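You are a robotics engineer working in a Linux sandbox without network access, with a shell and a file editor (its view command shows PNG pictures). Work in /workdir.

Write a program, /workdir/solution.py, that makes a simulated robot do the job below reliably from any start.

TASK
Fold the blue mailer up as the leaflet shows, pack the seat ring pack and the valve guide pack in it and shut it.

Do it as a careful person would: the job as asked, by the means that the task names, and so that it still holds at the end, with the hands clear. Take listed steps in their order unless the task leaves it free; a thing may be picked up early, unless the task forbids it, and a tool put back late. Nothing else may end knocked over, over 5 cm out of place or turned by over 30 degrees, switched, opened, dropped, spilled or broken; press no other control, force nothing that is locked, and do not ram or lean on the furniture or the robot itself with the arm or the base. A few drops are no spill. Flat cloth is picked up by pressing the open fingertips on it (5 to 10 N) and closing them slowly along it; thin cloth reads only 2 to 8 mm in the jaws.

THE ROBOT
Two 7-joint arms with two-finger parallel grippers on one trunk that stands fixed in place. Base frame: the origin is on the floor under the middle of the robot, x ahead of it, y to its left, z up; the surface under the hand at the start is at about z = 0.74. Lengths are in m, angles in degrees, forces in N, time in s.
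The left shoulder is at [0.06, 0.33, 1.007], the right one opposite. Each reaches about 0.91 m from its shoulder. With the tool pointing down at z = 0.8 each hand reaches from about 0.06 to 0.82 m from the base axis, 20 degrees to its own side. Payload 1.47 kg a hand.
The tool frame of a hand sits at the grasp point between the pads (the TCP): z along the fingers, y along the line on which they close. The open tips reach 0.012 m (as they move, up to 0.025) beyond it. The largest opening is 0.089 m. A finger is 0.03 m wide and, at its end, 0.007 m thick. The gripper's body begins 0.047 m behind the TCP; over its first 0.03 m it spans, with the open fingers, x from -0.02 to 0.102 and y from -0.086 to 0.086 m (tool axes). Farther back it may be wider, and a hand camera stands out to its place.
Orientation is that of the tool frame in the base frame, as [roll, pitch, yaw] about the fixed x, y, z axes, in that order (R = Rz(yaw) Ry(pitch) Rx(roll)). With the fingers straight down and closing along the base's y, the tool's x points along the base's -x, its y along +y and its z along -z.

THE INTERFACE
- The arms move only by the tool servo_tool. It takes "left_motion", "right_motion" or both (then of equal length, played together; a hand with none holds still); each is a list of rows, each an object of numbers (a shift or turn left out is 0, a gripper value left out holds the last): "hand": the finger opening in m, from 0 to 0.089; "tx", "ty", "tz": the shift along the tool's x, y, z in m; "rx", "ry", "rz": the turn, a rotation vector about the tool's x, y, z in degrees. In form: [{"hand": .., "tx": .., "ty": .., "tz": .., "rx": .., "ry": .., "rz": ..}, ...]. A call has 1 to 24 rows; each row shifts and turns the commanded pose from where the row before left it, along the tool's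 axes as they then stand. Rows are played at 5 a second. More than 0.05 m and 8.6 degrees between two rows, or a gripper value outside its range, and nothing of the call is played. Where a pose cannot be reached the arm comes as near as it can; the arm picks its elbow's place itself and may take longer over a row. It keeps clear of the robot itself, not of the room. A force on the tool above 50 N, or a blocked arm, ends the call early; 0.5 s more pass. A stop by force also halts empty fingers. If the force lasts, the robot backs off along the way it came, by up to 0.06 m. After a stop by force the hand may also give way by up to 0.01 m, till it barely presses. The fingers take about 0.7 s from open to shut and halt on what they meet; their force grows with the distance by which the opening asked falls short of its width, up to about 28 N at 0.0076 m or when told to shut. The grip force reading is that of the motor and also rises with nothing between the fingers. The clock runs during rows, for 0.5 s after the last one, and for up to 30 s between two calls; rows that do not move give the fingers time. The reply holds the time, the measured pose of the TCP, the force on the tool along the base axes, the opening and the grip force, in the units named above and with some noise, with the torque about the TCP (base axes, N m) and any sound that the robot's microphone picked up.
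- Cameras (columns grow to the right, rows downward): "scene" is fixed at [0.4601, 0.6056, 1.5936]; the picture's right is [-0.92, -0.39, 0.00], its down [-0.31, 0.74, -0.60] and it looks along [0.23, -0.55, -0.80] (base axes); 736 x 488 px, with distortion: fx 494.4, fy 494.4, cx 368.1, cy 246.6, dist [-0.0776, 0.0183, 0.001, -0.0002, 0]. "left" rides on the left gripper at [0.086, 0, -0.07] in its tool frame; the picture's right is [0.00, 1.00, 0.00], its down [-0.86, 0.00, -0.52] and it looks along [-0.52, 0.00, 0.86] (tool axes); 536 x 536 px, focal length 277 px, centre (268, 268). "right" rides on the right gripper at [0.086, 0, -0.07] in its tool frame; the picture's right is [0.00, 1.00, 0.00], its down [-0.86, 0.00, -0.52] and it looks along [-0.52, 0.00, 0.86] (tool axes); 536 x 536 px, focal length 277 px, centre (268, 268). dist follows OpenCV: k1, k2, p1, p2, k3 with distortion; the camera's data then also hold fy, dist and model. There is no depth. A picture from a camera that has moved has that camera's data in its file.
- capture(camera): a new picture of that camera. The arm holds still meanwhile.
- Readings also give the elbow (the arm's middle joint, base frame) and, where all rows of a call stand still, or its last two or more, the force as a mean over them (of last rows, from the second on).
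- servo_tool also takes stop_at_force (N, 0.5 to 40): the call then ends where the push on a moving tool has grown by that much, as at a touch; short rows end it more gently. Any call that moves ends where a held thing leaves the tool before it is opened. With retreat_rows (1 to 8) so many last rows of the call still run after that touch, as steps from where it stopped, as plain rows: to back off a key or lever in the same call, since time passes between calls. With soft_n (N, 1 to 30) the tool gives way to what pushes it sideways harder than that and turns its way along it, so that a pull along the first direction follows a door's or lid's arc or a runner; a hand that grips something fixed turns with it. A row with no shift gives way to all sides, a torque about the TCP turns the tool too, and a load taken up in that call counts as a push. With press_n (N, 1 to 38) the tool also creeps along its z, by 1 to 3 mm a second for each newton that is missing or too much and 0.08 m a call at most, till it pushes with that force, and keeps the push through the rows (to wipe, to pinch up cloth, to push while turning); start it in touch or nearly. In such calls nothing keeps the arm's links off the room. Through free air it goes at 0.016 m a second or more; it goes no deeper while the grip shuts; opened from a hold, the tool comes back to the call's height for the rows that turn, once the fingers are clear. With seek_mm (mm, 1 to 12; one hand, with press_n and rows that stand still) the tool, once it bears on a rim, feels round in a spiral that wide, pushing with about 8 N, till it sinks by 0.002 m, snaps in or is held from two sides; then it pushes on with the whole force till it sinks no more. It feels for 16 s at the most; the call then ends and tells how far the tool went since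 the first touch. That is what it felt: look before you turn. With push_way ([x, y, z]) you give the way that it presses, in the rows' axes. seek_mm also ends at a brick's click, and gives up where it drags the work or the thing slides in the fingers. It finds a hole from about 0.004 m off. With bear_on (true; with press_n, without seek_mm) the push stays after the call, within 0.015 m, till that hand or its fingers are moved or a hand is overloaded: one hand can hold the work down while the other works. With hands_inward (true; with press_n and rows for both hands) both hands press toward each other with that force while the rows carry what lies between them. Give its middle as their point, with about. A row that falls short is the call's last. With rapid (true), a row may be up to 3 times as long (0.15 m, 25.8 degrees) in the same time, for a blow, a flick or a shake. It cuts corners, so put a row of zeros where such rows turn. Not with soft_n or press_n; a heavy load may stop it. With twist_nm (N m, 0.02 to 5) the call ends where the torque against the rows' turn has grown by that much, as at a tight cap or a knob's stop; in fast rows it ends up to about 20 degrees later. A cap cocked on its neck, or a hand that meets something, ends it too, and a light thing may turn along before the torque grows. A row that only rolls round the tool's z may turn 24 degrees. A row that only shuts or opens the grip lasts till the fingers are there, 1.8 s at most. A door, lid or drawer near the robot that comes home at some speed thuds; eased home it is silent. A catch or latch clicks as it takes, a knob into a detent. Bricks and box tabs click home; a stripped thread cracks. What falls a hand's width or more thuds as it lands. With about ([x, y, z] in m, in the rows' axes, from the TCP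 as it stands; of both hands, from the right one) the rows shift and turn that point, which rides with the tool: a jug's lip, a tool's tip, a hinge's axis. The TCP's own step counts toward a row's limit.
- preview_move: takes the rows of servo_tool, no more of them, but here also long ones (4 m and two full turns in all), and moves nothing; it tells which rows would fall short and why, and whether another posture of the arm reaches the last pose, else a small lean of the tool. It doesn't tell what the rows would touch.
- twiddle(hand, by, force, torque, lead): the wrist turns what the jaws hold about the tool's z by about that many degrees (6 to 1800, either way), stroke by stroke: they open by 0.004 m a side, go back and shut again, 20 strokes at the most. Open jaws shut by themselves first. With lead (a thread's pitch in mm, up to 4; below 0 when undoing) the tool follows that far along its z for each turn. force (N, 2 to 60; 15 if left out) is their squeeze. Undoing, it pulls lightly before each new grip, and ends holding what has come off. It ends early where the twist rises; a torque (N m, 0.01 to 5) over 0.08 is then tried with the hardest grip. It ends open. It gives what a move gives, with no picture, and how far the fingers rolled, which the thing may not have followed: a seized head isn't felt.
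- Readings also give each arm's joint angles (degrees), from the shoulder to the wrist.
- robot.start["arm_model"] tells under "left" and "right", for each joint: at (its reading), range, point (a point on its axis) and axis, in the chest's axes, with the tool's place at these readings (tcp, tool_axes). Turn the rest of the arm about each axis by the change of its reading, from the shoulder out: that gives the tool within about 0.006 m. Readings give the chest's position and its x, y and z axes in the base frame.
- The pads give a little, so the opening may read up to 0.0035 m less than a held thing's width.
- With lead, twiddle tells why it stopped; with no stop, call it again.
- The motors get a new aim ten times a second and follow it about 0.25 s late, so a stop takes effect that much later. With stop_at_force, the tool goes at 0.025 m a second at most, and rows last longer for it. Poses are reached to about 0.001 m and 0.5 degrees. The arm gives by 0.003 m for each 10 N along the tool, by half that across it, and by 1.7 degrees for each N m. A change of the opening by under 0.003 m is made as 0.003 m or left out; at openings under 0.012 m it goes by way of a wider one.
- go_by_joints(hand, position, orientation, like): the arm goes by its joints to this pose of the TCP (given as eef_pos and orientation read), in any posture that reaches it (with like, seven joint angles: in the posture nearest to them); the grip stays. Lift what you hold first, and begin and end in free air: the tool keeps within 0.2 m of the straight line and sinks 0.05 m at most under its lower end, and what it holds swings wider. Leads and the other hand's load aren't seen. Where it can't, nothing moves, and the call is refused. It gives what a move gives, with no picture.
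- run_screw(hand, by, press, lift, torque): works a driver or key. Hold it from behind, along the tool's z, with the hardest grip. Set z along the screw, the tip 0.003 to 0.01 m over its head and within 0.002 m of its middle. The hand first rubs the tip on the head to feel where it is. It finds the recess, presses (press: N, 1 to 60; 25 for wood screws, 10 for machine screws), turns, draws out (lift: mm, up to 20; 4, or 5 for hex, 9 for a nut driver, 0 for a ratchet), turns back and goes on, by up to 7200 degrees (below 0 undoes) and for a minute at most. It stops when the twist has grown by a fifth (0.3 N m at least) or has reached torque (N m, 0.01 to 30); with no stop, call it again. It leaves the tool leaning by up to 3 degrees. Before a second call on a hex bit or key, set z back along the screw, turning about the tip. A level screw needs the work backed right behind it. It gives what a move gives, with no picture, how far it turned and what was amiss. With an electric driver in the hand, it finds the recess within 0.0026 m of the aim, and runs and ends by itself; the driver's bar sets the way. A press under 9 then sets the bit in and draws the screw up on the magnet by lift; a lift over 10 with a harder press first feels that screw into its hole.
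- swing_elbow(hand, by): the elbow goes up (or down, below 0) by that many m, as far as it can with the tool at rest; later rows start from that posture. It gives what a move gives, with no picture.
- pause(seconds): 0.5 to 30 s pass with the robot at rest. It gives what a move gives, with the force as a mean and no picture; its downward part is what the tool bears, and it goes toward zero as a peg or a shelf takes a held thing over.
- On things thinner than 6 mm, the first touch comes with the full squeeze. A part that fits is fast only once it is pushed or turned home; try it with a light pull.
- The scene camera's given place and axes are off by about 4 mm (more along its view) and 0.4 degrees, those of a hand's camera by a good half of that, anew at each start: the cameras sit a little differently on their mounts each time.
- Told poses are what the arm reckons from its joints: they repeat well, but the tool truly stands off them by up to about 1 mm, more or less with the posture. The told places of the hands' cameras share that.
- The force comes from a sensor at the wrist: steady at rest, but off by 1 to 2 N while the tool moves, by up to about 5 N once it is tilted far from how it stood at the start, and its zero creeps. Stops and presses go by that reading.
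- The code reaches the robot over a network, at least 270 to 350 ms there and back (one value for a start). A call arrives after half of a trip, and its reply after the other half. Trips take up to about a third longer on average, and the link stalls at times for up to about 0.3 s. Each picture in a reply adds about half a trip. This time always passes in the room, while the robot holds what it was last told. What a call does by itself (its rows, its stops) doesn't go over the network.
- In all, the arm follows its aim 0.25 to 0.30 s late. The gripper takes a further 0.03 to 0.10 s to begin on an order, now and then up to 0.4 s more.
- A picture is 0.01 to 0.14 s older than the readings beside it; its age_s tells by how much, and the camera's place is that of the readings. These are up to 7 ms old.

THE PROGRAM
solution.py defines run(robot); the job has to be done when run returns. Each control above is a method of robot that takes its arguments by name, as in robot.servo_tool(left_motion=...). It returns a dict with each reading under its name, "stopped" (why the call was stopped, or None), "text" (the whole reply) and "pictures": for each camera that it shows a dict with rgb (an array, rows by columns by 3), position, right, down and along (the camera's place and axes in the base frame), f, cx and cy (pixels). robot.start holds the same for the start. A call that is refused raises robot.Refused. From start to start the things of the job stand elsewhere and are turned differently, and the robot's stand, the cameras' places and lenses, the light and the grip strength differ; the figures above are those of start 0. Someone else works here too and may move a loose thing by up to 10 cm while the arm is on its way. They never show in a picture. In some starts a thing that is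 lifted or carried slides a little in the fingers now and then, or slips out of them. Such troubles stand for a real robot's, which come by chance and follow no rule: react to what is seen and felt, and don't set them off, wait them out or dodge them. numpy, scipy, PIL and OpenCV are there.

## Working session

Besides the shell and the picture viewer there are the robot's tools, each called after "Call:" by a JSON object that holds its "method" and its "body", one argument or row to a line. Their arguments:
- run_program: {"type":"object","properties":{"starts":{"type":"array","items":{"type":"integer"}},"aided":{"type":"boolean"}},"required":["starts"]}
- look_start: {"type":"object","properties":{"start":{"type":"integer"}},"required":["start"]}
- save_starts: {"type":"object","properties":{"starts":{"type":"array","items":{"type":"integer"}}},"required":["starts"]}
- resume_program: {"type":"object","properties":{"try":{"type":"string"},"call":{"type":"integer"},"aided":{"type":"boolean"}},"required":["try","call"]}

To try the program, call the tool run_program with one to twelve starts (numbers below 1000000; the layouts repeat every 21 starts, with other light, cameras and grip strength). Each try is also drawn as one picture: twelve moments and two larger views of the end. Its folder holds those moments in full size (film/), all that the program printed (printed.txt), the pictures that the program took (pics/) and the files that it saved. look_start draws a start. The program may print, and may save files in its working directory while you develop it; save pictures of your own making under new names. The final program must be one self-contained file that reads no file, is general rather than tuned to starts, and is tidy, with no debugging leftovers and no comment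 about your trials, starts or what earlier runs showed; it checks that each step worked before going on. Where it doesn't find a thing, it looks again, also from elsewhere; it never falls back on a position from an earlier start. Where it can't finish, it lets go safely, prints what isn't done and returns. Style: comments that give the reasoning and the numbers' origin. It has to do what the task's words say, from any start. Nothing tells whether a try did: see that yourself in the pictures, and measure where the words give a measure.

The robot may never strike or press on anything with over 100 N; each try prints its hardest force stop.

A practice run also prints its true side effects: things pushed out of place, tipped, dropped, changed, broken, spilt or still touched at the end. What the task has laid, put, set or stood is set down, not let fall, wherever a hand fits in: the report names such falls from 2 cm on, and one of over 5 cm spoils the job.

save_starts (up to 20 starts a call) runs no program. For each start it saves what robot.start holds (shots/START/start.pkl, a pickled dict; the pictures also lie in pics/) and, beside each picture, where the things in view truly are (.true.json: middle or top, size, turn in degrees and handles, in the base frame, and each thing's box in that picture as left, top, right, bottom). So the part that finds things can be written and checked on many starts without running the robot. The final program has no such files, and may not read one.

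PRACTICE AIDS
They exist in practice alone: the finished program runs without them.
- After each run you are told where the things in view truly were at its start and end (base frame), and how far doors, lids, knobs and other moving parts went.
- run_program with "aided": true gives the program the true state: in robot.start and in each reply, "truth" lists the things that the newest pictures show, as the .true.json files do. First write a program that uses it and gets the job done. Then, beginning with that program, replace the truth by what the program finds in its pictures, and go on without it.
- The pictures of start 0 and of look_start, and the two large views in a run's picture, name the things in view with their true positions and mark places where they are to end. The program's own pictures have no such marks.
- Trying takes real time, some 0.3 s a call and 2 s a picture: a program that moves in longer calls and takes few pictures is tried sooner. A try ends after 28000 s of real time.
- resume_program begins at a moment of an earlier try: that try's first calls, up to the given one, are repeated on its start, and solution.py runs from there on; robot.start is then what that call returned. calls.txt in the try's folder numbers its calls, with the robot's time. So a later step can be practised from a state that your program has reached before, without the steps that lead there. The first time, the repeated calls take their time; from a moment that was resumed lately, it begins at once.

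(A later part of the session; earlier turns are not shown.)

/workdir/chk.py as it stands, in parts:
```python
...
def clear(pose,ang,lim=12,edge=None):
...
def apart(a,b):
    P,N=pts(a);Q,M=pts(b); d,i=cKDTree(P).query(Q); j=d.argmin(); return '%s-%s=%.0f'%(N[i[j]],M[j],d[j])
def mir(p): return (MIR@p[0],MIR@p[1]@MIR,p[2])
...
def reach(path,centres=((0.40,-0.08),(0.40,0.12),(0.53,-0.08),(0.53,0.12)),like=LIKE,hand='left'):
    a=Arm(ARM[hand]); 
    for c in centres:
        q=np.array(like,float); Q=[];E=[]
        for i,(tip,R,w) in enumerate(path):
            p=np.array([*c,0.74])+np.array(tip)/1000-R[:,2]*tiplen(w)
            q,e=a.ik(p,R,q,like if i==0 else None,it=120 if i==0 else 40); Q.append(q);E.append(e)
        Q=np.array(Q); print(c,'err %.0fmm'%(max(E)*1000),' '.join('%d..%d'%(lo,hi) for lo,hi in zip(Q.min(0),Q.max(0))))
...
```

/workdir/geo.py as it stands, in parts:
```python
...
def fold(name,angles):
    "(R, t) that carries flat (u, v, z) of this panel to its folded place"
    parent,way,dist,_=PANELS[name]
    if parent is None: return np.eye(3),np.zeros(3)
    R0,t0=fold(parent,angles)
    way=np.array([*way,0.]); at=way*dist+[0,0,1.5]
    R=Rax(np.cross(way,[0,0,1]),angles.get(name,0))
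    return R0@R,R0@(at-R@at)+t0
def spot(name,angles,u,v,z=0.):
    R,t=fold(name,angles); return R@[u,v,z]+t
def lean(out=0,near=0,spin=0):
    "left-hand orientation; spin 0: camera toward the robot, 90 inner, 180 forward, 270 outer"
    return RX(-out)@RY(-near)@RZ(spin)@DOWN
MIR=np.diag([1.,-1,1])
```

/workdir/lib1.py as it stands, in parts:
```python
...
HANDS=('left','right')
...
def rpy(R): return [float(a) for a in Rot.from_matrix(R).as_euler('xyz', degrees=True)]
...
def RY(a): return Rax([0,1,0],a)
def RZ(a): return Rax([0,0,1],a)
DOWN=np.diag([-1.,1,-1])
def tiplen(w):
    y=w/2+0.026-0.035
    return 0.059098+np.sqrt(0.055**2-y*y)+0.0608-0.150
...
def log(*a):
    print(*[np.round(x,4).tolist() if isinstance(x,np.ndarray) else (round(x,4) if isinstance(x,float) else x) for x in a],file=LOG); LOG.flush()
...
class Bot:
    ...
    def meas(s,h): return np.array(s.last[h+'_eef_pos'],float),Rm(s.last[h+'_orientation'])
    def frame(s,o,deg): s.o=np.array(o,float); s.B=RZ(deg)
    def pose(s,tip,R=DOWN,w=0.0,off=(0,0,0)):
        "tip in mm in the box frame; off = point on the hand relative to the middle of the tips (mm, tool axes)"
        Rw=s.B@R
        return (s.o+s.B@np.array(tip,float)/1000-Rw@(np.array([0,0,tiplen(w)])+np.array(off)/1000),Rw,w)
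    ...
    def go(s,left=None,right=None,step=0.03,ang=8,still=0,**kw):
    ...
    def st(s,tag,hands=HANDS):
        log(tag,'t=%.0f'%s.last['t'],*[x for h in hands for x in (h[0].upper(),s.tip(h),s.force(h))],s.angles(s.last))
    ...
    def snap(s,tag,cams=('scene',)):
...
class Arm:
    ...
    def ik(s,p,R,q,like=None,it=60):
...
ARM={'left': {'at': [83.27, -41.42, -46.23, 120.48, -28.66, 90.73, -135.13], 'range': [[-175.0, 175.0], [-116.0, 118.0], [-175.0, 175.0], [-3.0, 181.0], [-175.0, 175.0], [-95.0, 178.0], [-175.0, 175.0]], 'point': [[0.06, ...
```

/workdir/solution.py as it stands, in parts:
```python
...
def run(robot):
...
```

```bash
cd /workdir; cat > lib2.py <<'E'
A=lambda *x: np.array(x,float)
SGN={'left':1,'right':-1}; TAG={'left':'L','right':'R'}; OTHER={'left':'right','right':'left'}
def sind(a): return np.sin(np.radians(a))
def cosd(a): return np.cos(np.radians(a))
def at(b,h,tip,R,w=0.0,off=(0,0,0)):
    "pose described for the left hand, mirrored for the right one"
    tip=np.array(tip,float); off=np.array(off,float)
    if h=='right': tip,R,off=MIR@tip,MIR@R@MIR,MIR@off
    return b.pose(tip,R,w,off)
def posture(h,path):
    a=Arm(ARM[h]); best=None
    for j7 in (-150,-60,30,120):
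        like=[20,20,0,90,0,70,j7]; q,e=a.ik(path[0][0],path[0][1],like,like,it=100); q0=q; worst=1e3
        if e>1e-3: continue
        for p in path:
            q,e=a.ik(p[0],p[1],q,it=40); m=np.minimum(q-np.degrees(a.lim[:,0]),np.degrees(a.lim[:,1])-q)
            worst=min(worst,m.min()-1e4*e)
        score=min(worst,25)-0.02*np.abs(q0-like)[:6].sum()
        if best is None or score>best[0]: best=(score,q0,worst)
    return best
def hop(b,h,path):
    "go by joints to the first pose of the path, in a posture that suits the whole path"
    sc,q,worst=posture(h,path); p=path[0]
    if abs(p[2]-b.w[h])>1e-4: b.go(**{h:(*b.cmd[h],p[2])})
    t0=b.last['t']
    b.last=b.r.go_by_joints(hand=h,position=[float(x) for x in p[0]],orientation=rpy(p[1]),like=[float(x) for x in q])
    b.cmd[h]=b.meas(h); log('hop',h,q.round(),'margin %.0f'%worst,'dq %.0f'%np.abs(q-b.last[h+'_joint angles']).max(),'%.1fs'%(b.last['t']-t0))
def up(p,dz): return (p[0]+[0,0,dz/1000],p[1],p[2])
def back(p,d): return (p[0]-p[1][:,2]*d/1000,p[1],p[2])
def cur(b,h,w=None): return (*b.cmd[h],b.w[h] if w is None else w)
def truth(b):
    T={t['name']:t for t in b.r.capture(camera='scene')['truth']}
    if 'blue mailer' not in T:
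        for c in HANDS: T.update({t['name']:t for t in b.r.capture(camera=c)['truth']})
    return T
def refr(b):
    T=[t for t in b.last.get('truth',[]) if t['name']=='blue mailer'] or [truth(b)['blue mailer']]
    t=T[0]; b.frame([*t['centre'][:2],0.74],t['yaw']+90); b.yaw=t['yaw']+90
def wait(b,s): b.last=b.r.pause(seconds=s)
E
cat > ops.py <<'E'
def drag(b,goal,gyaw):
    spots=[(0,112),(0,-112),(-80,50),(-80,-50),(160,40),(160,-40),(82,50),(82,-50),(0,175),(0,-175)]
    first=True
    for k in range(9):
        refr(b); d=np.array(goal)-b.o[:2]; dy=(gyaw-b.yaw+180)%360-180
        log('drag',k,d*1000,dy)
        if abs(d[0])<0.004 and abs(d[1])<0.012 and abs(dy)<2: break
        pl,pr=(0,112),(0,-112)
        def W(p,f): return b.o+np.r_[d*f,0]+RZ(b.yaw+dy*f)@A(*p,0)/1000
        f=min(1.2,0.09/max(np.linalg.norm(W(p,1)-W(p,0)) for p in (pl,pr)))
        way={h:[(W(p,g)+[0,0,tiplen(0)],RZ(180)@DOWN,0.) for g in np.linspace(0,f,6)] for h,p in zip(HANDS,(pl,pr))}
        if first:
            for h in HANDS: hop(b,h,[up(way[h][0],150)]+way[h])
            first=False
        b.go(**{h:up(way[h][0],15) for h in HANDS}); b.go(**{h:way[h][0] for h in HANDS},step=0.006,still=1); b.st('press')
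        b.go(**way,step=0.006,still=1); b.st('end')
        b.go(**{h:up(way[h][-1],30) for h in HANDS})
    b.go(**{h:up(cur(b,h),90) for h in HANDS})
def raise_back(b):
    refr(b); H,S='left','right'
    hold=at(b,H,[88,45,-3],lean(30,-12,180))
    W=0.03; R=lean(0,45,90); off=(0,W*500+2,0)
    def Q(a,r=150,dz=0): return at(b,S,spot('base',{},0,0)*0+A(52.5-r*cosd(a)-1.5*sind(a),45,1.5+r*sind(a)-1.5*cosd(a)+dz),R,W,off)
    arc=[Q(a) for a in range(0,91,6)]
    hop(b,H,[up(hold,120),hold]); hop(b,S,[Q(0,200,120),Q(0,200,-12)]+arc)
    b.go(left=up(hold,20),right=Q(0,185,-9)); b.go(left=hold,right=Q(0,150,-9),step=0.006,still=1); b.st('hold')
    b.snap('z0',('scene','right'))
    b.go(right=arc[:8],step=0.012,still=1); b.st('42')
    b.go(right=arc[8:],step=0.012,still=3); b.st('90'); b.snap('z90')
    b.go(right=arc[:6:-1],step=0.012,still=1); b.st('42')
    b.go(left=[up(hold,12),at(b,H,[40,110,100],lean(30,-12,180))],step=0.015); b.st('off')
    b.go(right=arc[6::-1],step=0.012,still=1); b.st('0'); b.snap('z end')
E
cat > mk.sh <<'E'
#!/bin/bash
# usage: mk.sh < body of run()
cat lib1.py geo.py lib2.py ops.py > solution.py
echo "def run(robot):" >> solution.py
echo "    b=Bot(robot)" >> solution.py
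sed 's/^/    /' >> solution.py
python3 -m py_compile solution.py
E
chmod +x mk.sh
python3 - <<'E'
exec(open('/workdir/chk.py').read())
R=lean(0,45,90); print(R.round(2))
E
./mk.sh <<'E'
drag(b,(0.381+0.072,0.058),0)
raise_back(b)
E
```

```text
[[-0.   -0.71  0.71]
 [-1.    0.    0.  ]
 [-0.   -0.71 -0.71]]
```

Call:
{"method": "run_program", "body": {
  "starts": [0],
  "aided": true
}}

```text
start 0: the program ran to its end; ended at 72 s after 31 calls; force stops 0; side effects: spares mailer front is still touched; picture: runs/018_start0/film.png
truly, at the start (base frame, m): blue mailer middle [0.588, 0.089, 0.741], turned -86.0 degrees; seat ring pack middle [0.588, 0.367, 0.748], turned -5.0 degrees; blue mailer inside top [0.592, 0.089, 0.743], turned -86.0 degrees; valve guide pack middle [0.574, -0.251, 0.748], turned -126.0 degrees; blue mailer right front ear middle [0.515, -0.02, 0.741], turned to -0.0 degrees (shut 90.0, open 0.0); blue mailer right inner wall middle [0.6, -0.088, 0.741], turned to 0.0 degrees (shut 90.0, open 0.0); blue mailer right wall top middle [0.598, -0.056, 0.741], turned to 0.0 degrees (shut 90.0, open 0.0); blue mailer right outer wall middle [0.595, -0.024, 0.741], turned to -0.0 degrees (shut 90.0, open 0.0); blue mailer front wall middle [0.507, 0.083, 0.741], turned to 0.0 degrees (shut 90.0, open 0.0); blue mailer left front ear middle [0.501, 0.186, 0.741], turned to -0.0 degrees (shut 90.0, open 0.0); blue mailer right back ear middle [0.675, -0.009, 0.741], turned to 0.0 degrees (shut 90.0, open 0.0); blue mailer left wall top middle [0.578, 0.233, 0.741], turned to 0.0 degrees (shut 90.0, open 0.0); blue mailer left inner wall middle [0.576, 0.265, 0.741], turned to 0.0 degrees (shut 90.0, open 0.0); blue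 mailer left outer wall middle [0.58, 0.201, 0.741], turned to -0.0 degrees (shut 90.0, open 0.0); blue mailer back wall middle [0.669, 0.094, 0.741], turned to -0.0 degrees (shut 90.0, open 0.0); blue mailer right lid wing middle [0.756, 0.007, 0.741], turned to 0.0 degrees (shut 90.0, open 0.0)
truly, at the end (base frame, m): blue mailer middle [0.458, 0.056, 0.745], turned -88.0 degrees; seat ring pack middle [0.588, 0.367, 0.748], turned -5.0 degrees; blue mailer inside top [0.462, 0.056, 0.746], turned -88.0 degrees; valve guide pack middle [0.574, -0.251, 0.748], turned -126.0 degrees; blue mailer front wall middle [0.377, 0.054, 0.75], turned to 1.2 degrees (shut 90.0, open 0.0); blue mailer right front ear middle [0.381, -0.049, 0.75], turned to 0.0 degrees (shut 90.0, open 0.0); blue mailer left back ear middle [0.531, 0.161, 0.757], turned to 0.2 degrees (shut 90.0, open 0.0); blue mailer left lid wing middle [0.598, 0.153, 0.803], turned to 0.6 degrees (shut 90.0, open 0.0); blue mailer left outer wall middle [0.455, 0.169, 0.745], turned to 0.1 degrees (shut 90.0, open 0.0); blue mailer left wall top middle [0.454, 0.201, 0.745], turned to 0.4 degrees (shut 90.0, open 0.0); blue mailer right outer wall middle [0.461, -0.056, 0.745], turned to 0.1 degrees (shut 90.0, open 0.0); blue mailer left inner wall middle [0.453, 0.233, 0.745], turned to -0.0 degrees (shut 90.0, open 0.0); blue mailer left front ear middle [0.375, 0.157, 0.75], turned to 0.0 degrees (shut 90.0, open 0.0); blue mailer right wall top middle [0.462, -0.089, 0.745], turned to 0.4 degrees (shut 90.0, open 0.0); blue mailer back wall middle [0.535, 0.058, 0.758], turned to 37.2 degrees (shut 90.0, open 0.0); blue mailer lid middle [0.601, 0.06, 0.803], turned to 0.6 degrees (shut 90.0, open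 0.0)
truly, parts that move: blue mailer right front ear turns from 90 (shut) to 0 (open) degrees: -0 at the start, -0 to -0 on the way, 0 at the end; blue mailer right inner wall turns from 90 (shut) to 0 (open) degrees: 0 at the start, 0 to 0 on the way, -0 at the end; blue mailer right wall top turns from 90 (shut) to 0 (open) degrees: 0 at the start, 0 to 0.4 on the way, 0.4 at the end; blue mailer right outer wall turns from 90 (shut) to 0 (open) degrees: -0 at the start, -0 to 0.1 on the way, 0.1 at the end; blue mailer front wall turns from 90 (shut) to 0 (open) degrees: 0 at the start, 0 to 5.1 on the way, 1.2 at the end; blue mailer left front ear turns from 90 (shut) to 0 (open) degrees: -0 at the start, -0 to 0.1 on the way, 0 at the end; blue mailer right back ear turns from 90 (shut) to 0 (open) degrees: 0 at the start, 0 to 0 on the way, 0 at the end; blue mailer left wall top turns from 90 (shut) to 0 (open) degrees: 0 at the start, 0 to 0.4 on the way, 0.4 at the end
```

```bash
cd /workdir; cut -c1-200 runs/018_start0/log.txt
```

```text
drag 0 [-135.0, -31.0] -4.0
hop left [15.0, 15.0, -1.0, 106.0, 0.0, 58.0, 14.0] margin 51 dq 1 4.1s
hop right [27.0, 31.0, 4.0, 83.0, -2.0, 66.0, 31.0] margin 67 dq 0 4.6s
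press t=16 L [0.3, 112.2, 3.2] [-2.4, 0.7, 6.1] R [0.7, -112.1, 3.1] [-1.9, -0.9, 4.7] base=[0, 0, 1]/-86/0
end t=21 L [-77.7, 99.4, 3.5] [2.7, 0.8, 5.9] R [-87.7, -125.5, 3.1] [3.0, -0.5, 6.0] base=[-64, -11, 1]/-87/0
drag 1 [-71.0, -15.0] -3.0
press t=25 L [1.0, 113.0, 3.1] [-1.1, 1.4, 6.0] R [0.5, -112.0, 3.1] [-1.4, -0.7, 4.9] base=[0, 0, 1]/-87/0
end t=30 L [-73.3, 99.9, 3.2] [2.6, 1.4, 6.8] R [-87.3, -125.6, 3.0] [3.5, -0.7, 6.5] base=[-61, -10, 1]/-89/0
   sync left [1.7936, 0.9357, 0.6434] 0.1414
drag 2 [-11.0, -1.0] -1.0
press t=34 L [-0.3, 112.0, 3.0] [-2.6, 1.2, 7.5] R [0.1, -112.6, 3.1] [-2.0, -1.5, 6.4] base=[0, 0, 1]/-89/0
end t=37 L [-8.7, 110.9, 3.1] [2.3, 1.4, 7.1] R [-13.7, -113.4, 3.3] [2.2, -0.7, 5.1] base=[-9, -1, 1]/-89/0
drag 3 [-2.0, 0.0] -1.0
hop left [15.0, 22.0, -4.0, 107.0, 37.0, 64.0, -11.0] margin 73 dq 1 1.9s
hop right [44.0, -9.0, 26.0, 148.0, -65.0, 42.0, 30.0] margin 33 dq 3 2.3s
hold t=50 L [90.8, 43.7, 5.8] [-3.2, 2.0, 14.5] R [-85.3, -45.1, 2.0] [-1.1, 1.7, -1.5] base=[2, -1, 2]/-89/1
snap z0 scene base=[2, -1, 2]/-89/1
snap z0 right base=[2, -1, 2]/-89/1
42 t=55 L [91.7, 43.7, 7.0] [-3.0, 1.2, 16.0] R [-48.0, -44.9, 112.4] [-0.4, 1.9, -2.5] base=[15, -1, 41]/-89/38 FW=5 BW=31 D=7
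90 t=59 L [91.9, 43.6, 6.5] [-2.3, 1.0, 15.0] R [63.4, -45.5, 162.3] [-1.2, 2.1, -1.7] base=[54, -1, 58]/-88/87 FW=4 BW=83 D=4
snap z90 scene base=[54, -1, 58]/-88/87 FW=4 BW=83 D=4
42 t=64 L [91.6, 43.5, 6.1] [-1.8, 0.7, 14.1] R [-47.6, -44.8, 111.9] [-0.1, 1.8, -1.1] base=[16, -1, 36]/-88/41 FW=1 BW=40 D=1
off t=67 L [39.3, 110.0, 100.7] [-0.3, 0.0, -0.1] R [-47.5, -44.8, 112.0] [-0.1, 2.0, -1.4] base=[16, -1, 37]/-88/41 FW=1 BW=41
0 t=71 L [39.6, 109.9, 100.8] [-0.1, 0.1, 0.3] R [-85.4, -44.8, 11.1] [0.0, 1.9, -0.8] base=[3, -2, 4]/-88/3 FW=1 BW=37
snap z end scene base=[3, -2, 5]/-88/3 FW=1 BW=37
```

View /workdir/runs/018_start0/snaps.png

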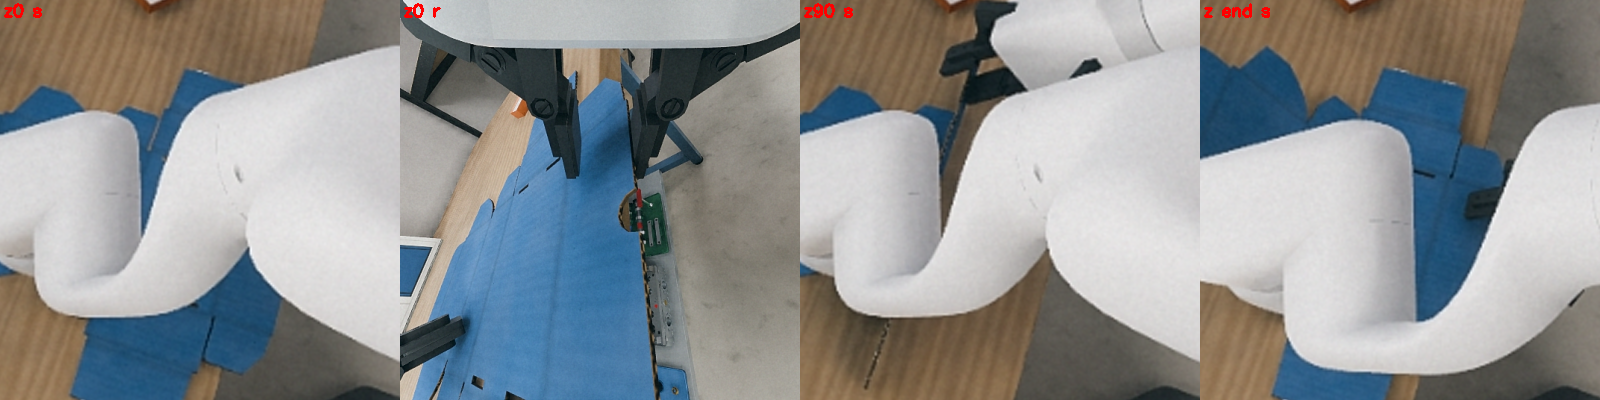

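```bash
cd /workdir; cat >> lib2.py <<'E'
def touch(name,ang,u,v,R,L=0,w=0.0,fingers=(-1,1)):
    "middle of the tips such that the last L mm of the finger(s) lie against the outer face of the (left) panel at flat (u, v)"
    Rp,t=fold(name,ang); n=-Rp[:,2]
    ys=[s*(w*500+k) for s in fingers for k in (0,7)]; mid=A(0,np.mean(ys),0)
    C=np.array([[x,y,z] for x in (-15,15) for y in ys for z in (0,-L)])-mid
    return Rp@[u,v,0]+t-R@mid-n*(C@R.T@n).min()
E
cat >> ops.py <<'E'
def front_wall(b):
    H,S='left','right'
    hold=at(b,H,[15,50,-3],lean(35,0,180))
    W=0.03; R=lean(0,45,270)
    def Q(a): return at(b,S,touch('front',{'front':a},-96,32,R,16 if a<45 else 0,W,(-1,)),R,W)
    def arc(a0,a1,**k): b.go(right=[Q(a) for a in np.linspace(a0,a1,int(abs(a1-a0)/10)+2)],step=0.01,**k)
    b.go(left=up(hold,25)); b.go(left=hold,step=0.006,still=1); b.st('hold')
    b.go(right=[back(cur(b,S),30),back(cur(b,S),120)]); hop(b,S,[back(Q(0),100)]+[Q(a) for a in (0,60,140)])
    b.go(right=[back(up(Q(0),-8),30),up(Q(0),-8)]); b.st('under')
    a0=0
    for a,dw in ((140,0),(150,0),(150,10),(160,0),(160,10)):
        arc(a0,a,still=2); b.st('to %d'%a)
        if dw: wait(b,dw); b.st('dwelt')
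        a0=60; arc(a,a0,still=1); b.st('  back')
    b.go(right=[back(cur(b,S),60),up(back(cur(b,S),60),90)]); b.go(left=[up(hold,20),up(back(hold,60),60)])
def back_wall(b):
    refr(b); H,S='left','right'
    hold=at(b,H,[0,125,-3],lean(45,0,180))
    R=lean(40,-12,180)
    def Q(a,v=None):
        f=np.clip((a-112)/20,0,1)
        return at(b,S,touch('lid',{'back':a},168-f*40,(103-f*50) if v is None else v,R,25),R)
    def arc(a0,a1,**k): b.go(right=[Q(a) for a in np.linspace(a0,a1,int(abs(a1-a0)/6)+2)],step=0.015,**k)
    hop(b,S,[up(Q(25,150),100)]+[Q(a) for a in (25,60,100,145)])
    b.go(left=up(hold,25),right=Q(27,150)); b.go(left=hold,right=Q(27),step=0.008,still=1); b.st('hold')
    for a0,a1 in ((27,55),(55,80),(80,110),(110,140)): arc(a0,a1,still=1); b.st('to %d'%a1)
    b.snap('140',('scene','right'))
    arc(140,60); b.st('  back')
    for a,dw in ((150,0),(150,10),(160,10)):
        arc(60,a,still=2); b.st('to %d'%a)
        if dw: wait(b,dw); b.st('dwelt')
        arc(a,60,still=1); b.st('  back')
    b.go(right=[Q(60,160),up(Q(60,160),60)]); b.go(left=[up(hold,20),up(back(hold,60),60)]); b.snap('end')
E
./mk.sh <<'E'
refr(b); b.frame([0.455,0.058,0.74],1)
front_wall(b); back_wall(b)
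E
tail -n 3 runs/018_start0/calls.txt
```

```text
29 67.4 s servo_tool
30 71.3 s servo_tool
31 71.7 s capture
```

Call:
{"method": "resume_program", "body": {
  "try": "runs/018_start0",
  "call": 30,
  "aided": true
}}

```text
start 0: the program ran to its end; ended at 230 s after 41 calls; force stops 0; side effects: none; picture: runs/019_start0/film.png
truly, at the start (base frame, m): blue mailer middle [0.588, 0.089, 0.741], turned -86.0 degrees; seat ring pack middle [0.588, 0.367, 0.748], turned -5.0 degrees; blue mailer inside top [0.592, 0.089, 0.743], turned -86.0 degrees; valve guide pack middle [0.574, -0.251, 0.748], turned -126.0 degrees; blue mailer right front ear middle [0.515, -0.02, 0.741], turned to -0.0 degrees (shut 90.0, open 0.0); blue mailer right inner wall middle [0.6, -0.088, 0.741], turned to 0.0 degrees (shut 90.0, open 0.0); blue mailer right wall top middle [0.598, -0.056, 0.741], turned to 0.0 degrees (shut 90.0, open 0.0); blue mailer right outer wall middle [0.595, -0.024, 0.741], turned to -0.0 degrees (shut 90.0, open 0.0); blue mailer front wall middle [0.507, 0.083, 0.741], turned to 0.0 degrees (shut 90.0, open 0.0); blue mailer left front ear middle [0.501, 0.186, 0.741], turned to -0.0 degrees (shut 90.0, open 0.0); blue mailer right back ear middle [0.675, -0.009, 0.741], turned to 0.0 degrees (shut 90.0, open 0.0); blue mailer left wall top middle [0.578, 0.233, 0.741], turned to 0.0 degrees (shut 90.0, open 0.0); blue mailer left inner wall middle [0.576, 0.265, 0.741], turned to 0.0 degrees (shut 90.0, open 0.0); blue mailer left outer wall middle [0.58, 0.201, 0.741], turned to -0.0 degrees (shut 90.0, open 0.0); blue mailer back wall middle [0.669, 0.094, 0.741], turned to -0.0 degrees (shut 90.0, open 0.0); blue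 mailer right lid wing middle [0.756, 0.007, 0.741], turned to 0.0 degrees (shut 90.0, open 0.0)
truly, at the end (base frame, m): blue mailer middle [0.465, 0.055, 0.742], turned -87.0 degrees; seat ring pack middle [0.588, 0.367, 0.748], turned -5.0 degrees; blue mailer inside top [0.469, 0.055, 0.743], turned -87.0 degrees; valve guide pack middle [0.574, -0.251, 0.748], turned -126.0 degrees; blue mailer left lid wing middle [0.508, 0.15, 0.851], turned to -0.1 degrees (shut 90.0, open 0.0); blue mailer left inner wall middle [0.454, 0.231, 0.742], turned to -0.0 degrees (shut 90.0, open 0.0); blue mailer left wall top middle [0.456, 0.199, 0.742], turned to 1.3 degrees (shut 90.0, open 0.0); blue mailer left back ear middle [0.517, 0.16, 0.769], turned to -13.1 degrees (shut 90.0, open 0.0); blue mailer right lid wing middle [0.519, -0.035, 0.851], turned to 0.0 degrees (shut 90.0, open 0.0); blue mailer left outer wall middle [0.458, 0.167, 0.742], turned to -0.0 degrees (shut 90.0, open 0.0); blue mailer left front ear middle [0.396, 0.153, 0.767], turned to -1.0 degrees (shut 90.0, open 0.0); blue mailer right back ear middle [0.529, -0.044, 0.769], turned to -13.1 degrees (shut 90.0, open 0.0); blue mailer lid middle [0.514, 0.058, 0.85], turned to 7.0 degrees (shut 90.0, open 0.0); blue mailer tuck flap middle [0.506, 0.057, 0.926], turned to -0.0 degrees (shut 90.0, open 0.0); blue mailer back wall middle [0.518, 0.058, 0.771], turned to 88.7 degrees (shut 90.0, open 0.0); blue mailer front wall middle [0.402, 0.051, 0.768], turned to 68.5 degrees (shut 90.0, open 0.0)
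truly, parts that move: blue mailer right front ear turns from 90 (shut) to 0 (open) degrees: -0 at the start, -5.9 to 0.1 on the way, -1.1 at the end; blue mailer right inner wall turns from 90 (shut) to 0 (open) degrees: 0 at the start, 0 to 0 on the way, -0 at the end; blue mailer right wall top turns from 90 (shut) to 0 (open) degrees: 0 at the start, 0 to 0.4 on the way, 0.2 at the end; blue mailer right outer wall turns from 90 (shut) to 0 (open) degrees: -0 at the start, -0 to 0.7 on the way, 0 at the end; blue mailer front wall turns from 90 (shut) to 0 (open) degrees: 0 at the start, 0 to 137.7 on the way, 68.5 at the end; blue mailer left front ear turns from 90 (shut) to 0 (open) degrees: -0 at the start, -5.9 to 0.1 on the way, -1 at the end; blue mailer right back ear turns from 90 (shut) to 0 (open) degrees: 0 at the start, -27.8 to 0.2 on the way, -13.1 at the end; blue mailer left wall top turns from 90 (shut) to 0 (open) degrees: 0 at the start, 0 to 2 on the way, 1.3 at the end
```

```bash
cd /workdir; cut -c1-200 runs/019_start0/log.txt
```

```text
hold t=75 L [16.7, 49.1, 4.3] [-5.2, 2.0, 15.5] R [-85.9, -45.3, 10.7] [-0.3, 1.2, -3.1] base=[5, -2, 1]/-88/0 FW=7 BW=37
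hop right [48.0, 4.0, 26.0, 146.0, -77.0, 46.0, -134.0] margin 35 dq 5 4.5s
under t=83 L [17.8, 49.0, 4.4] [-3.8, 1.5, 15.0] R [-83.2, -31.0, -8.0] [-0.6, 2.4, 0.0] base=[6, -2, 1]/-88/0 BW=37
to 140 t=88 L [19.0, 48.9, 4.4] [-1.2, 0.6, 13.2] R [-6.9, -29.6, 46.7] [-2.1, 3.4, 1.6] base=[8, -2, 1]/-87/0 FW=128 BW=37
  back t=91 L [19.0, 48.9, 4.4] [-1.1, 0.7, 13.6] R [-64.9, -31.9, 49.7] [0.3, 2.1, -1.4] base=[8, -2, 1]/-87/0 FW=67 BW=37
to 150 t=94 L [19.2, 48.9, 4.4] [-0.7, 0.7, 13.1] R [-4.9, -31.4, 39.1] [-4.7, 0.8, 2.7] base=[8, -2, 1]/-87/0 FW=136 LFE=-3 RFE=-3 BW=37
  back t=98 L [19.3, 48.8, 4.4] [-1.0, 0.8, 13.4] R [-65.3, -32.2, 49.5] [-0.1, 1.9, -1.1] base=[8, -2, 1]/-87/0 FW=74 LFE=-1 BW=37 RFE=-1
to 150 t=101 L [19.3, 48.9, 4.4] [-0.5, 0.7, 13.2] R [-4.9, -31.3, 39.0] [-4.2, 1.1, 2.6] base=[8, -2, 1]/-87/0 FW=136 LFE=-3 RFE=-3 BW=37
dwelt t=112 L [19.6, 48.9, 4.4] [-0.1, 0.5, 12.8] R [-4.5, -31.4, 38.9] [-3.4, 1.6, 2.5] base=[8, -2, 1]/-87/0 FW=136 LFE=-4 RFE=-4 BW=37
  back t=115 L [19.6, 48.9, 4.4] [-0.3, 0.7, 13.0] R [-65.0, -32.4, 50.0] [0.2, 2.1, -1.2] base=[8, -2, 1]/-87/0 FW=81 LFE=-1 BW=37 RFE=-1
to 160 t=119 L [20.0, 49.3, 4.5] [0.6, 1.0, 12.6] R [-2.3, -30.7, 32.6] [-5.9, 2.3, 2.3] base=[11, -2, 1]/-86/0 FW=138 LFE=-6 RFE=-6 BW=37
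  back t=122 L [20.1, 49.2, 4.5] [0.6, 0.9, 12.9] R [-65.2, -31.9, 49.9] [0.1, 1.9, -1.1] base=[11, -2, 1]/-86/0 FW=81 LFE=-1 BW=37 RFE=-1
to 160 t=126 L [20.3, 49.4, 4.5] [1.4, 1.1, 12.4] R [-2.1, -31.0, 32.5] [-5.5, 2.2, 2.2] base=[13, -3, 1]/-86/0 FW=137 LFE=-5 RFE=-5 BW=36
dwelt t=137 L [20.8, 49.5, 4.5] [1.8, 0.8, 12.2] R [-1.3, -31.0, 32.7] [-4.5, 2.0, 2.2] base=[14, -3, 1]/-85/0 FW=137 LFE=-5 RFE=-5 BW=36
  back t=141 L [20.7, 49.5, 4.4] [1.5, 1.2, 12.6] R [-65.0, -32.4, 50.2] [0.3, 2.0, -1.2] base=[14, -3, 1]/-85/0 FW=81 LFE=-1 BW=36 RFE=-1
hop right [5.0, 48.0, 5.0, 68.0, 37.0, 79.0, -12.0] margin 61 dq 1 4.1s
hold t=154 L [1.1, 125.0, 6.3] [-6.6, 3.4, 23.0] R [168.0, -102.9, 28.7] [-2.2, -0.6, 0.8] base=[0, 0, 1]/-85/0 LWT=1 LFE=-1 FW=81 BW=36
to 55 t=156 L [1.2, 125.0, 6.3] [-6.9, 3.4, 23.3] R [138.0, -103.3, 83.7] [-2.0, -0.6, 0.6] base=[0, 0, 5]/-85/2 LWT=1 LOW=2 RDW=3 LFE=-1 FW=81 BW=51
to 80 t=159 L [1.2, 125.0, 6.3] [-6.7, 3.2, 23.3] R [89.7, -103.3, 113.1] [-0.9, -0.3, 0.1] base=[0, 0, 7]/-85/3 LWT=2 LOW=2 RDW=6 LFE=-1 LBE=-2 D=3 FW=81
to 110 t=161 L [1.3, 124.9, 6.3] [-6.3, 2.9, 22.9] R [28.3, -104.0, 115.8] [-0.5, -0.7, 0.6] base=[0, 0, 5]/-85/3 LWT=2 LOW=2 RDW=10 LBE=-1 LFE=-1 D=4 RFE=-1
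to 140 t=164 L [1.5, 124.8, 6.3] [-6.1, 2.6, 23.0] R [3.9, -53.4, 61.1] [0.1, -0.5, 1.9] base=[0, 0, 2]/-85/0 LWT=2 RDW=2 LBE=-2 LFE=-1 RBE=-1 D=6 RFE=-1 BW=136
snap 140 scene base=[0, 0, 1]/-85/0 LWT=2 RDW=2 LBE=-2 LFE=-1 RBE=-2 D=6 RFE=-1 BW=136
snap 140 right base=[0, 0, 1]/-85/0 LWT=2 RDW=2 LBE=-2 LFE=-1 RBE=-2 D=6 RFE=-1 BW=136
  back t=170 L [1.7, 124.8, 6.3] [-5.7, 2.6, 22.6] R [130.4, -103.6, 91.5] [-2.1, -0.3, 1.0] base=[0, 0, 1]/-85/0 LWT=2 RDW=2 LFE=-1 LBE=-1 RBE=-1 D=1 FW=81 BW=71
to 150 t=176 L [1.9, 124.4, 6.4] [-4.9, 2.1, 22.4] R [-3.4, -53.6, 52.2] [1.9, 0.3, 3.9] base=[-1, 0, 2]/-86/0 LWT=2 RDW=2 LBE=-7 RBE=-7 LFE=-1 D=13 RFE=-1 BW=140
  back t=181 L [2.1, 124.3, 6.4] [-4.5, 2.0, 22.5] R [130.2, -103.8, 91.1] [-2.1, -0.2, 0.7] base=[-1, 0, 1]/-86/0 LWT=2 RDW=2 LFE=-1 LBE=-1 RBE=-1 D=1 FW=81 BW=77
to 150 t=186 L [2.3, 123.9, 6.4] [-4.3, 1.7, 21.8] R [-3.8, -53.2, 52.5] [1.5, -0.2, 4.3] base=[-1, -1, 1]/-86/0 LWT=2 RDW=2 LBE=-7 RBE=-7 LFE=-1 D=13 RFE=-1 BW=140
dwelt t=197 L [2.5, 123.8, 6.4] [-3.7, 1.2, 21.5] R [-5.3, -53.1, 51.5] [-0.2, -0.2, 4.2] base=[-2, -1, 1]/-86/0 LWT=2 RDW=2 LBE=-12 RBE=-12 LFE=-1 D=10 RFE=-1 BW=142
  back t=202 L [2.7, 123.8, 6.4] [-3.4, 1.2, 21.0] R [130.4, -104.0, 91.4] [-2.6, -0.6, 0.9] base=[-2, -1, 1]/-86/0 LWT=2 LBE=-1 LFE=-1 RDW=2 RBE=-1 D=1 BW=84 FW=81
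to 160 t=208 L [2.8, 123.6, 6.4] [-2.8, 1.0, 21.1] R [-8.3, -52.7, 46.0] [3.1, 0.2, 14.7] base=[-2, -1, 1]/-87/0 LWT=2 LBE=-12 RBE=-11 LFE=-1 RFE=-1 D=18 BW=143
dwelt t=219 L [2.9, 123.7, 6.5] [-2.5, 0.9, 20.7] R [-11.9, -53.0, 41.3] [0.6, 0.0, 8.9] base=[-2, -1, 1]/-87/0 LWT=2 LBE=-28 RBE=-28 LFE=-1 RFE=-1 D=13 BW=148
  back t=224 L [3.0, 123.6, 6.5] [-3.1, 1.0, 21.5] R [130.5, -103.5, 91.2] [-2.3, -0.2, 0.6] base=[-2, -1, 1]/-87/0 LWT=2 LBE=-13 LFE=-1 RBE=-13 D=7 BW=89 FW=68
snap end scene base=[-3, 0, 2]/-87/0 LWT=1 LBE=-13 LFE=-1 RBE=-13 D=7 BW=89 FW=68
```

View /workdir/runs/019_start0/snaps.png

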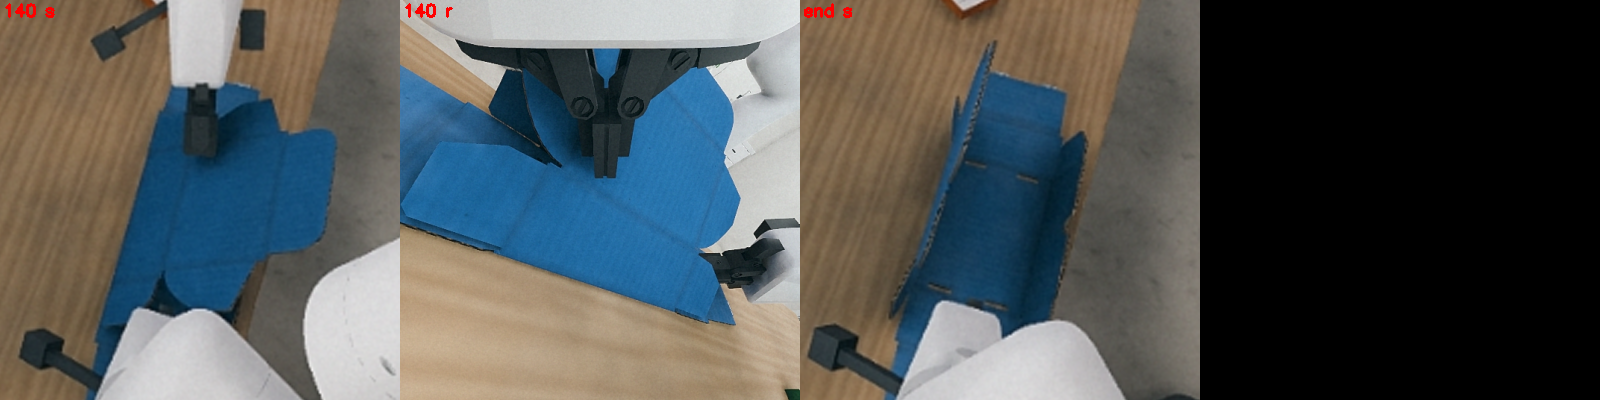

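```bash
cd /workdir; cat >> lib2.py <<'E'
def wall_grip(a,w,v=35,s=30,out=30):
    "left hand on the front wall standing at angle a"
    R=RY(a-90)@lean(out,0,270)
    return spot('front',{'front':a},-52.5-s,v,1.5),R,w
def ear_pose(which,e,wall,gap=0):
    if which=='front': R=RZ(np.interp(e,[0,60,155],[10,0,-10]))@lean(40,0,0); n='fearL'; u=-69
    else: R=RZ(np.interp(e,[0,20,90,155],[-8,-8,25,35]))@lean(np.interp(e,[0,50,110],[50,50,38]),0,0); n='bearL'; u=69
    ang={which:wall,n:e}
    return touch(n,ang,u,np.interp(e,[0,40,110,155],[114,111,108,112]),R,12 if e<30 else 0)-fold(n,ang)[0][:,2]*gap,R,0.
def scoop_pose(a):
    R=lean(55,0,0); return touch('innerL',{'outerL':a},0,190,R,16 if a<35 else 0),R,0.
def roll_pose(be,u=-8,outer=90):
    out=np.interp(be,[0,45,60,90,120,135],[55,55,50,32,12,0]); R=lean(out,0,0)
    r=np.interp(be,[0,110,135,180],[42,42,42,42])
    p=spot('innerL',{'outerL':outer,'topL':be/2,'innerL':be/2},u,148+r,0)
    if be<100: p=p-fold('innerL',{'outerL':outer,'topL':be/2,'innerL':be/2})[0][:,2]*max(0,-7*(R[:,1]@fold('innerL',{'outerL':outer,'topL':be/2,'innerL':be/2})[0][:,2]))
    w=min(66,(85.5-p[1])/cosd(out))
    return p+R[:,1]*w/2,R,w/1000
E
cat > t1.py <<'E'
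exec(open('chk.py').read()); exec(open('lib2.py').read())
G=mir(wall_grip(85,0.003)); ang={'front':85,'back':83}
print('grip',clear(G,ang),'| open',clear(mir(wall_grip(81,0.03)),ang))
for which,n in (('front','fearL'),('back','bearL')):
    for e in (0,20,45,70,90,120,155):
        p=ear_pose(which,e,ang[which]); a=dict(ang); a[n]=e
        if which=='back': a['fearL']=90
        print(which,e,p[0].round(),clear(p,a,10),apart(p,G))
ang.update(fearL=90,bearL=90)
for a in (0,10,30,60,90): p=scoop_pose(a); print('scoop',a,p[0].round(),clear(p,{**ang,'outerL':a},8),apart(p,G))
for be in (0,30,45,60,75,90,105,120,135,150,165,180): p=roll_pose(be); print('roll',be,p[0].round(),round(p[2],3),clear(p,{**ang,'outerL':90,'topL':be/2,'innerL':be/2},8),apart(p,G))
reach([ear_pose('front',e,85) for e in (0,90,155)]+[ear_pose('back',e,85) for e in (0,90,155)])
reach([scoop_pose(a) for a in (8,45,90)]+[roll_pose(b) for b in (0,60,90,135,180)])
reach([wall_grip(a,0) for a in (76,90)],like=[20,20,0,90,0,70,120])
E
python3 t1.py
```

```text
grip front/tip=0 front/fin38=nan | open front/tip=10 front/fin38=nan
front 0 [-71. 114.  16.] fearL/tip=0 fearL/fin18=0 tip-tip=131
front 20 [-59. 117.  17.] fearL/tip=0 fearL/fin18=2 outerL/tip=10 tip-tip=133
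front 45 [-43. 113.  19.] fearL/tip=0 fearL/fin18=5 tip-tip=130
front 70 [-30. 101.  20.] fearL/tip=0 fearL/fin18=7 tip-tip=119
front 90 [-25.  88.  20.] fearL/tip=0 fearL/fin18=8 tip-tip=106
front 120 [-23.  76.  21.] fearL/tip=0 fearL/fin18=9 tip-tip=96
front 155 [-26.  58.  20.] fearL/tip=0 fearL/fin18=6 tip-tip=79
back 0 [ 72. 114.  16.] bearL/tip=0 bearL/fin18=0 outerL/tip=9 tip-tip=170
back 20 [ 60. 116.  17.] bearL/tip=0 bearL/fin18=4 outerL/tip=9 tip-tip=165
back 45 [ 44. 113.  19.] bearL/tip=0 bearL/fin18=6 tip-tip=152
back 70 [ 32. 104.  21.] bearL/tip=0 wingL/body=6 bearL/fin18=8 tip-tip=135
back 90 [26. 93. 21.] bearL/tip=0 wingL/body=8 bearL/fin18=8 tip-tip=121
back 120 [26. 71. 21.] bearL/tip=0 wingL/body=6 bearL/fin18=9 body-body=92
back 155 [29. 57. 21.] bearL/tip=0 fearL/fin38=3 wingL/body=5 wingL/dark=7 lid/body=8 fearL/body=8 bearL/fin18=9 back/tip=9 cam-body=72
scoop 0 [  0. 190. -15.] table/tip=-21 table/body=-19 table/fin62=-16 innerL/tip=0 innerL/fin18=0 tip-tip=216
scoop 10 [  0. 191.   6.] table/tip=-0 innerL/fin18=0 innerL/tip=0 table/body=1 table/fin62=4 tip-tip=213
scoop 30 [  0. 181.  46.] innerL/tip=0 innerL/fin18=4 tip-tip=202
scoop 60 [  0. 144.  90.] innerL/tip=0 tip-tip=174
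scoop 90 [  0.  89. 108.] innerL/tip=0 tip-body=124
roll 0 [ -8.  87. 111.] -0.006 innerL/tip=0 tip-body=124
roll 30 [-8. 74. 87.] 0.04 innerL/tip=0 topL/tip=5 outerL/tip=7 tip-body=97
roll 45 [-8. 69. 72.] 0.058 innerL/tip=0 outerL/tip=0 fearL/tip=4 bearL/tip=6 tip-body=88
roll 60 [-8. 65. 63.] 0.064 innerL/tip=0 outerL/tip=0 fearL/tip=4 bearL/tip=5 tip-body=82
roll 75 [-8. 62. 57.] 0.062 innerL/tip=0 outerL/tip=0 fearL/tip=4 bearL/tip=5 tip-fin18=73
roll 90 [-8. 61. 50.] 0.058 innerL/tip=0 outerL/tip=1 fearL/tip=4 bearL/tip=5 tip-tip=65
roll 105 [-8. 61. 44.] 0.052 innerL/tip=0 outerL/tip=0 fearL/tip=4 bearL/tip=5 outerL/fin18=7 fin62-body=60
roll 120 [-8. 63. 38.] 0.046 innerL/tip=0 outerL/tip=0 fearL/tip=4 outerL/fin18=4 bearL/tip=4 topL/fin18=7 fearL/fin18=8 fin62-body=49
roll 135 [-8. 66. 33.] 0.039 innerL/tip=0 outerL/fin18=0 outerL/tip=0 topL/fin18=2 fearL/tip=4 fearL/fin18=4 bearL/tip=4 topL/tip=7 innerL/fin18=7 bearL/fin18=8 fin62-body=41
roll 150 [-8. 70. 25.] 0.031 innerL/tip=0 outerL/fin18=0 outerL/tip=0 topL/fin18=2 fearL/tip=4 fearL/fin18=4 bearL/tip=4 bearL/fin18=5 innerL/fin18=7 body-dark=48
roll 165 [-8. 75. 20.] 0.021 innerL/tip=0 outerL/fin38=0 outerL/tip=0 topL/fin38=2 fearL/tip=4 fearL/fin18=4 bearL/tip=4 innerL/fin18=5 bearL/fin18=5 body-dark=53
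roll 180 [-8. 80. 17.] 0.011 innerL/tip=0 innerL/fin18=0 outerL/fin38=0 outerL/tip=0 topL/fin38=2 fearL/tip=4 fearL/fin18=4 bearL/tip=4 bearL/fin18=4 body-dark=59
(0.4, -0.08) err 319mm 61..131 5..103 -83..-36 124..153 89..146 28..96 -175..-158
(0.4, 0.12) err 0mm 66..120 -78..-27 -126..-100 128..171 -50..-25 -20..50 -175..-120
(0.53, -0.08) err 259mm -37..11 19..72 17..63 100..134 -15..87 -12..36 -175..-129
(0.53, 0.12) err 0mm -82..-54 45..87 52..76 97..147 -57..-14 -1..61 -175..-103
(0.4, -0.08) err 387mm -62..13 11..53 31..85 125..153 -18..78 -3..45 -175..-121
(0.4, 0.12) err 0mm -112..-69 44..90 70..89 137..152 -63..-43 41..61 -175..-113
(0.53, -0.08) err 0mm -61..6 38..75 35..75 100..127 -29..-17 14..50 -175..-125
(0.53, 0.12) err 0mm -87..-49 48..93 71..84 112..126 -59..-39 45..60 -175..-124
(0.4, -0.08) err 0mm 55..66 11..12 -7..-5 138..139 77..118 6..19 28..68
(0.4, 0.12) err 0mm 16..20 -10..-5 3..7 159..165 64..96 21..31 23..51
(0.53, -0.08) err 0mm -15..-4 30..37 41..50 125..135 -4..-4 -5..14 118..119
(0.53, 0.12) err 0mm 14..15 8..13 -2..1 135..143 54..79 24..37 30..56<string>:31: RuntimeWarning: invalid value encountered in divide
```

```bash
cd /workdir; cat >> chk.py <<'E'
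def dense(path,step=15,ang=6):
    out=[path[0]]
    for a,b in zip(path,path[1:]):
        rv=Rot.from_matrix(a[1].T@b[1]).as_rotvec(); n=int(max(1,np.linalg.norm(np.array(b[0])-a[0])/step,np.degrees(np.linalg.norm(rv))/ang))
        out+=[(a[0]+(np.array(b[0])-a[0])*k/n,a[1]@Rot.from_rotvec(rv*k/n).as_matrix(),a[2]+(b[2]-a[2])*k/n) for k in range(1,n+1)]
    return out
def search(path,c,yaw=0,top=2):
    a=Arm(ARM['left']); B=RZ(yaw); W=[(np.array([*c,0.74])+B@(np.array(t)/1000-R[:,2]*tiplen(w)),B@R) for t,R,w in dense(path)]
    res=[]
    for j3 in (-40,0,40):
        like=np.array([20-j3*0.5,30,j3,90,0,60,0.]); a2=Arm(ARM['left']); a2.lim[[4,6]]=[-10,10]; a2.lim[5]=[-10,10]
        q,e=a2.ik(*W[0],like,None,it=80)
        if e>1e-3: continue
        for flip in (0,1):
            q0=q.copy()
            if flip: q0[4]+=180;q0[5]*=-1;q0[6]+=180
            q0=(q0+180)%360-180; Q=[q0]
            for p,R in W[1:]:
                qq,e=a2.ik(p,R,Q[-1],it=30); Q.append(qq)
            Q=np.array(Q); L=np.degrees(a.lim); m=np.minimum(Q-L[:,0],L[:,1]-Q).min(0)
            res.append((m.min(),j3,Q,m.argmin()+1))
    res.sort(key=lambda r:-r[0])
    return ' || '.join('m%3.0f(j%d) j3=%d j5 %d..%d j6 %d..%d j7 %d..%d'%(m,j,Q[0,2],Q[:,4].min(),Q[:,4].max(),Q[:,5].min(),Q[:,5].max(),Q[:,6].min(),Q[:,6].max()) for m,j3,Q,j in res[:top])
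E
cat > t1.py <<'E'
exec(open('chk.py').read()); exec(open('lib2.py').read())
P={'ears':[ear_pose('front',e,85) for e in (0,90,155,0)]+[ear_pose('back',e,85) for e in (0,90,155)],
'side':[scoop_pose(a) for a in (8,45,90)]+[roll_pose(b) for b in (0,60,90,135,180)],'grip':[wall_grip(a,0) for a in (76,90)]}
for n,p in P.items():
  for yaw in ((0,25) if n!='grip' else (0,-25)):
    for y in (-0.12,0,0.12): print(n,yaw,y,search(p,(0.54,y),yaw))
E
time python3 t1.py
```

```text
ears 0 -0.12 m 15(j7) j3=53 j5 -48..-33 j6 -10..41 j7 -159..-88 || m 14(j6) j3=19 j5 -130..-76 j6 -80..-26 j7 -43..-15
ears 0 0 m 27(j7) j3=22 j5 41..90 j6 -1..52 j7 134..147 || m  1(j7) j3=63 j5 -32..-17 j6 -10..46 j7 -173..-119
ears 0 0.12 m  8(j6) j3=64 j5 -166..-108 j6 -86..-23 j7 -42..-21 || m  4(j5) j3=68 j5 127..170 j6 -86..-19 j7 -11..79
ears 25 -0.12 m 38(j4) j3=-28 j5 -87..-15 j6 -55..-17 j7 -67..-37 || m 36(j4) j3=-15 j5 -97..1 j6 -45..-17 j7 -78..-36
ears 25 0 m 24(j4) j3=0 j5 -105..1 j6 -45..-26 j7 -93..-49 || m 22(j4) j3=29 j5 -112..7 j6 -40..3 j7 -107..-52
ears 25 0.12 m 26(j4) j3=-45 j5 87..126 j6 20..74 j7 103..145 || m 21(j4) j3=34 j5 -128..-14 j6 -49..-18 j7 -104..-44
side 0 -0.12 m 23(j7) j3=69 j5 -54..-50 j6 23..65 j7 -152..-112 || m 18(j7) j3=67 j5 -46..-41 j6 19..61 j7 -157..-115
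side 0 0 m 23(j6) j3=69 j5 132..150 j6 -71..-40 j7 9..54 || m 20(j5) j3=68 j5 135..154 j6 -70..-39 j7 6..52
side 0 0.12 m  9(j5) j3=65 j5 143..166 j6 -68..-50 j7 -9..42 || m  6(j5) j3=64 j5 145..169 j6 -68..-49 j7 -11..40
side 25 -0.12 m 35(j4) j3=22 j5 -53..-34 j6 -46..54 j7 -110..-89 || m  4(j6) j3=-10 j5 -138..-54 j6 -91..-23 j7 -89..50
side 25 0 m 27(j5) j3=51 j5 128..147 j6 -65..10 j7 36..81 || m 26(j4) j3=51 j5 -51..-22 j6 -16..44 j7 -143..-104
side 25 0.12 m 13(j6) j3=-33 j5 -132..-82 j6 -82..-49 j7 -86..8 || m  9(j5) j3=25 j5 -166..-111 j6 -52..-29 j7 -70..33
grip 0 -0.12 m 62(j4) j3=-15 j5 65..84 j6 16..35 j7 56..76 || m 60(j4) j3=17 j5 51..67 j6 4..26 j7 64..83
grip 0 0 m 48(j4) j3=-20 j5 66..88 j6 22..38 j7 39..62 || m 48(j4) j3=14 j5 54..81 j6 13..29 j7 41..69
grip 0 0.12 m 39(j4) j3=-29 j5 61..81 j6 30..44 j7 29..51 || m 39(j4) j3=5 j5 52..77 j6 24..37 j7 31..57
grip -25 -0.12 m 68(j4) j3=-18 j5 55..68 j6 38..55 j7 41..60 || m 66(j4) j3=11 j5 38..52 j6 28..46 j7 49..68
grip -25 0 m 57(j4) j3=-23 j5 53..66 j6 43..57 j7 29..48 || m 56(j4) j3=7 j5 39..55 j6 34..49 j7 35..56
grip -25 0.12 m 52(j4) j3=-29 j5 48..61 j6 50..62 j7 20..37 || m 51(j4) j3=0 j5 36..52 j6 43..54 j7 25..45
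real	0m1.942s
user	0m2.053s
sys	0m0.047s
```

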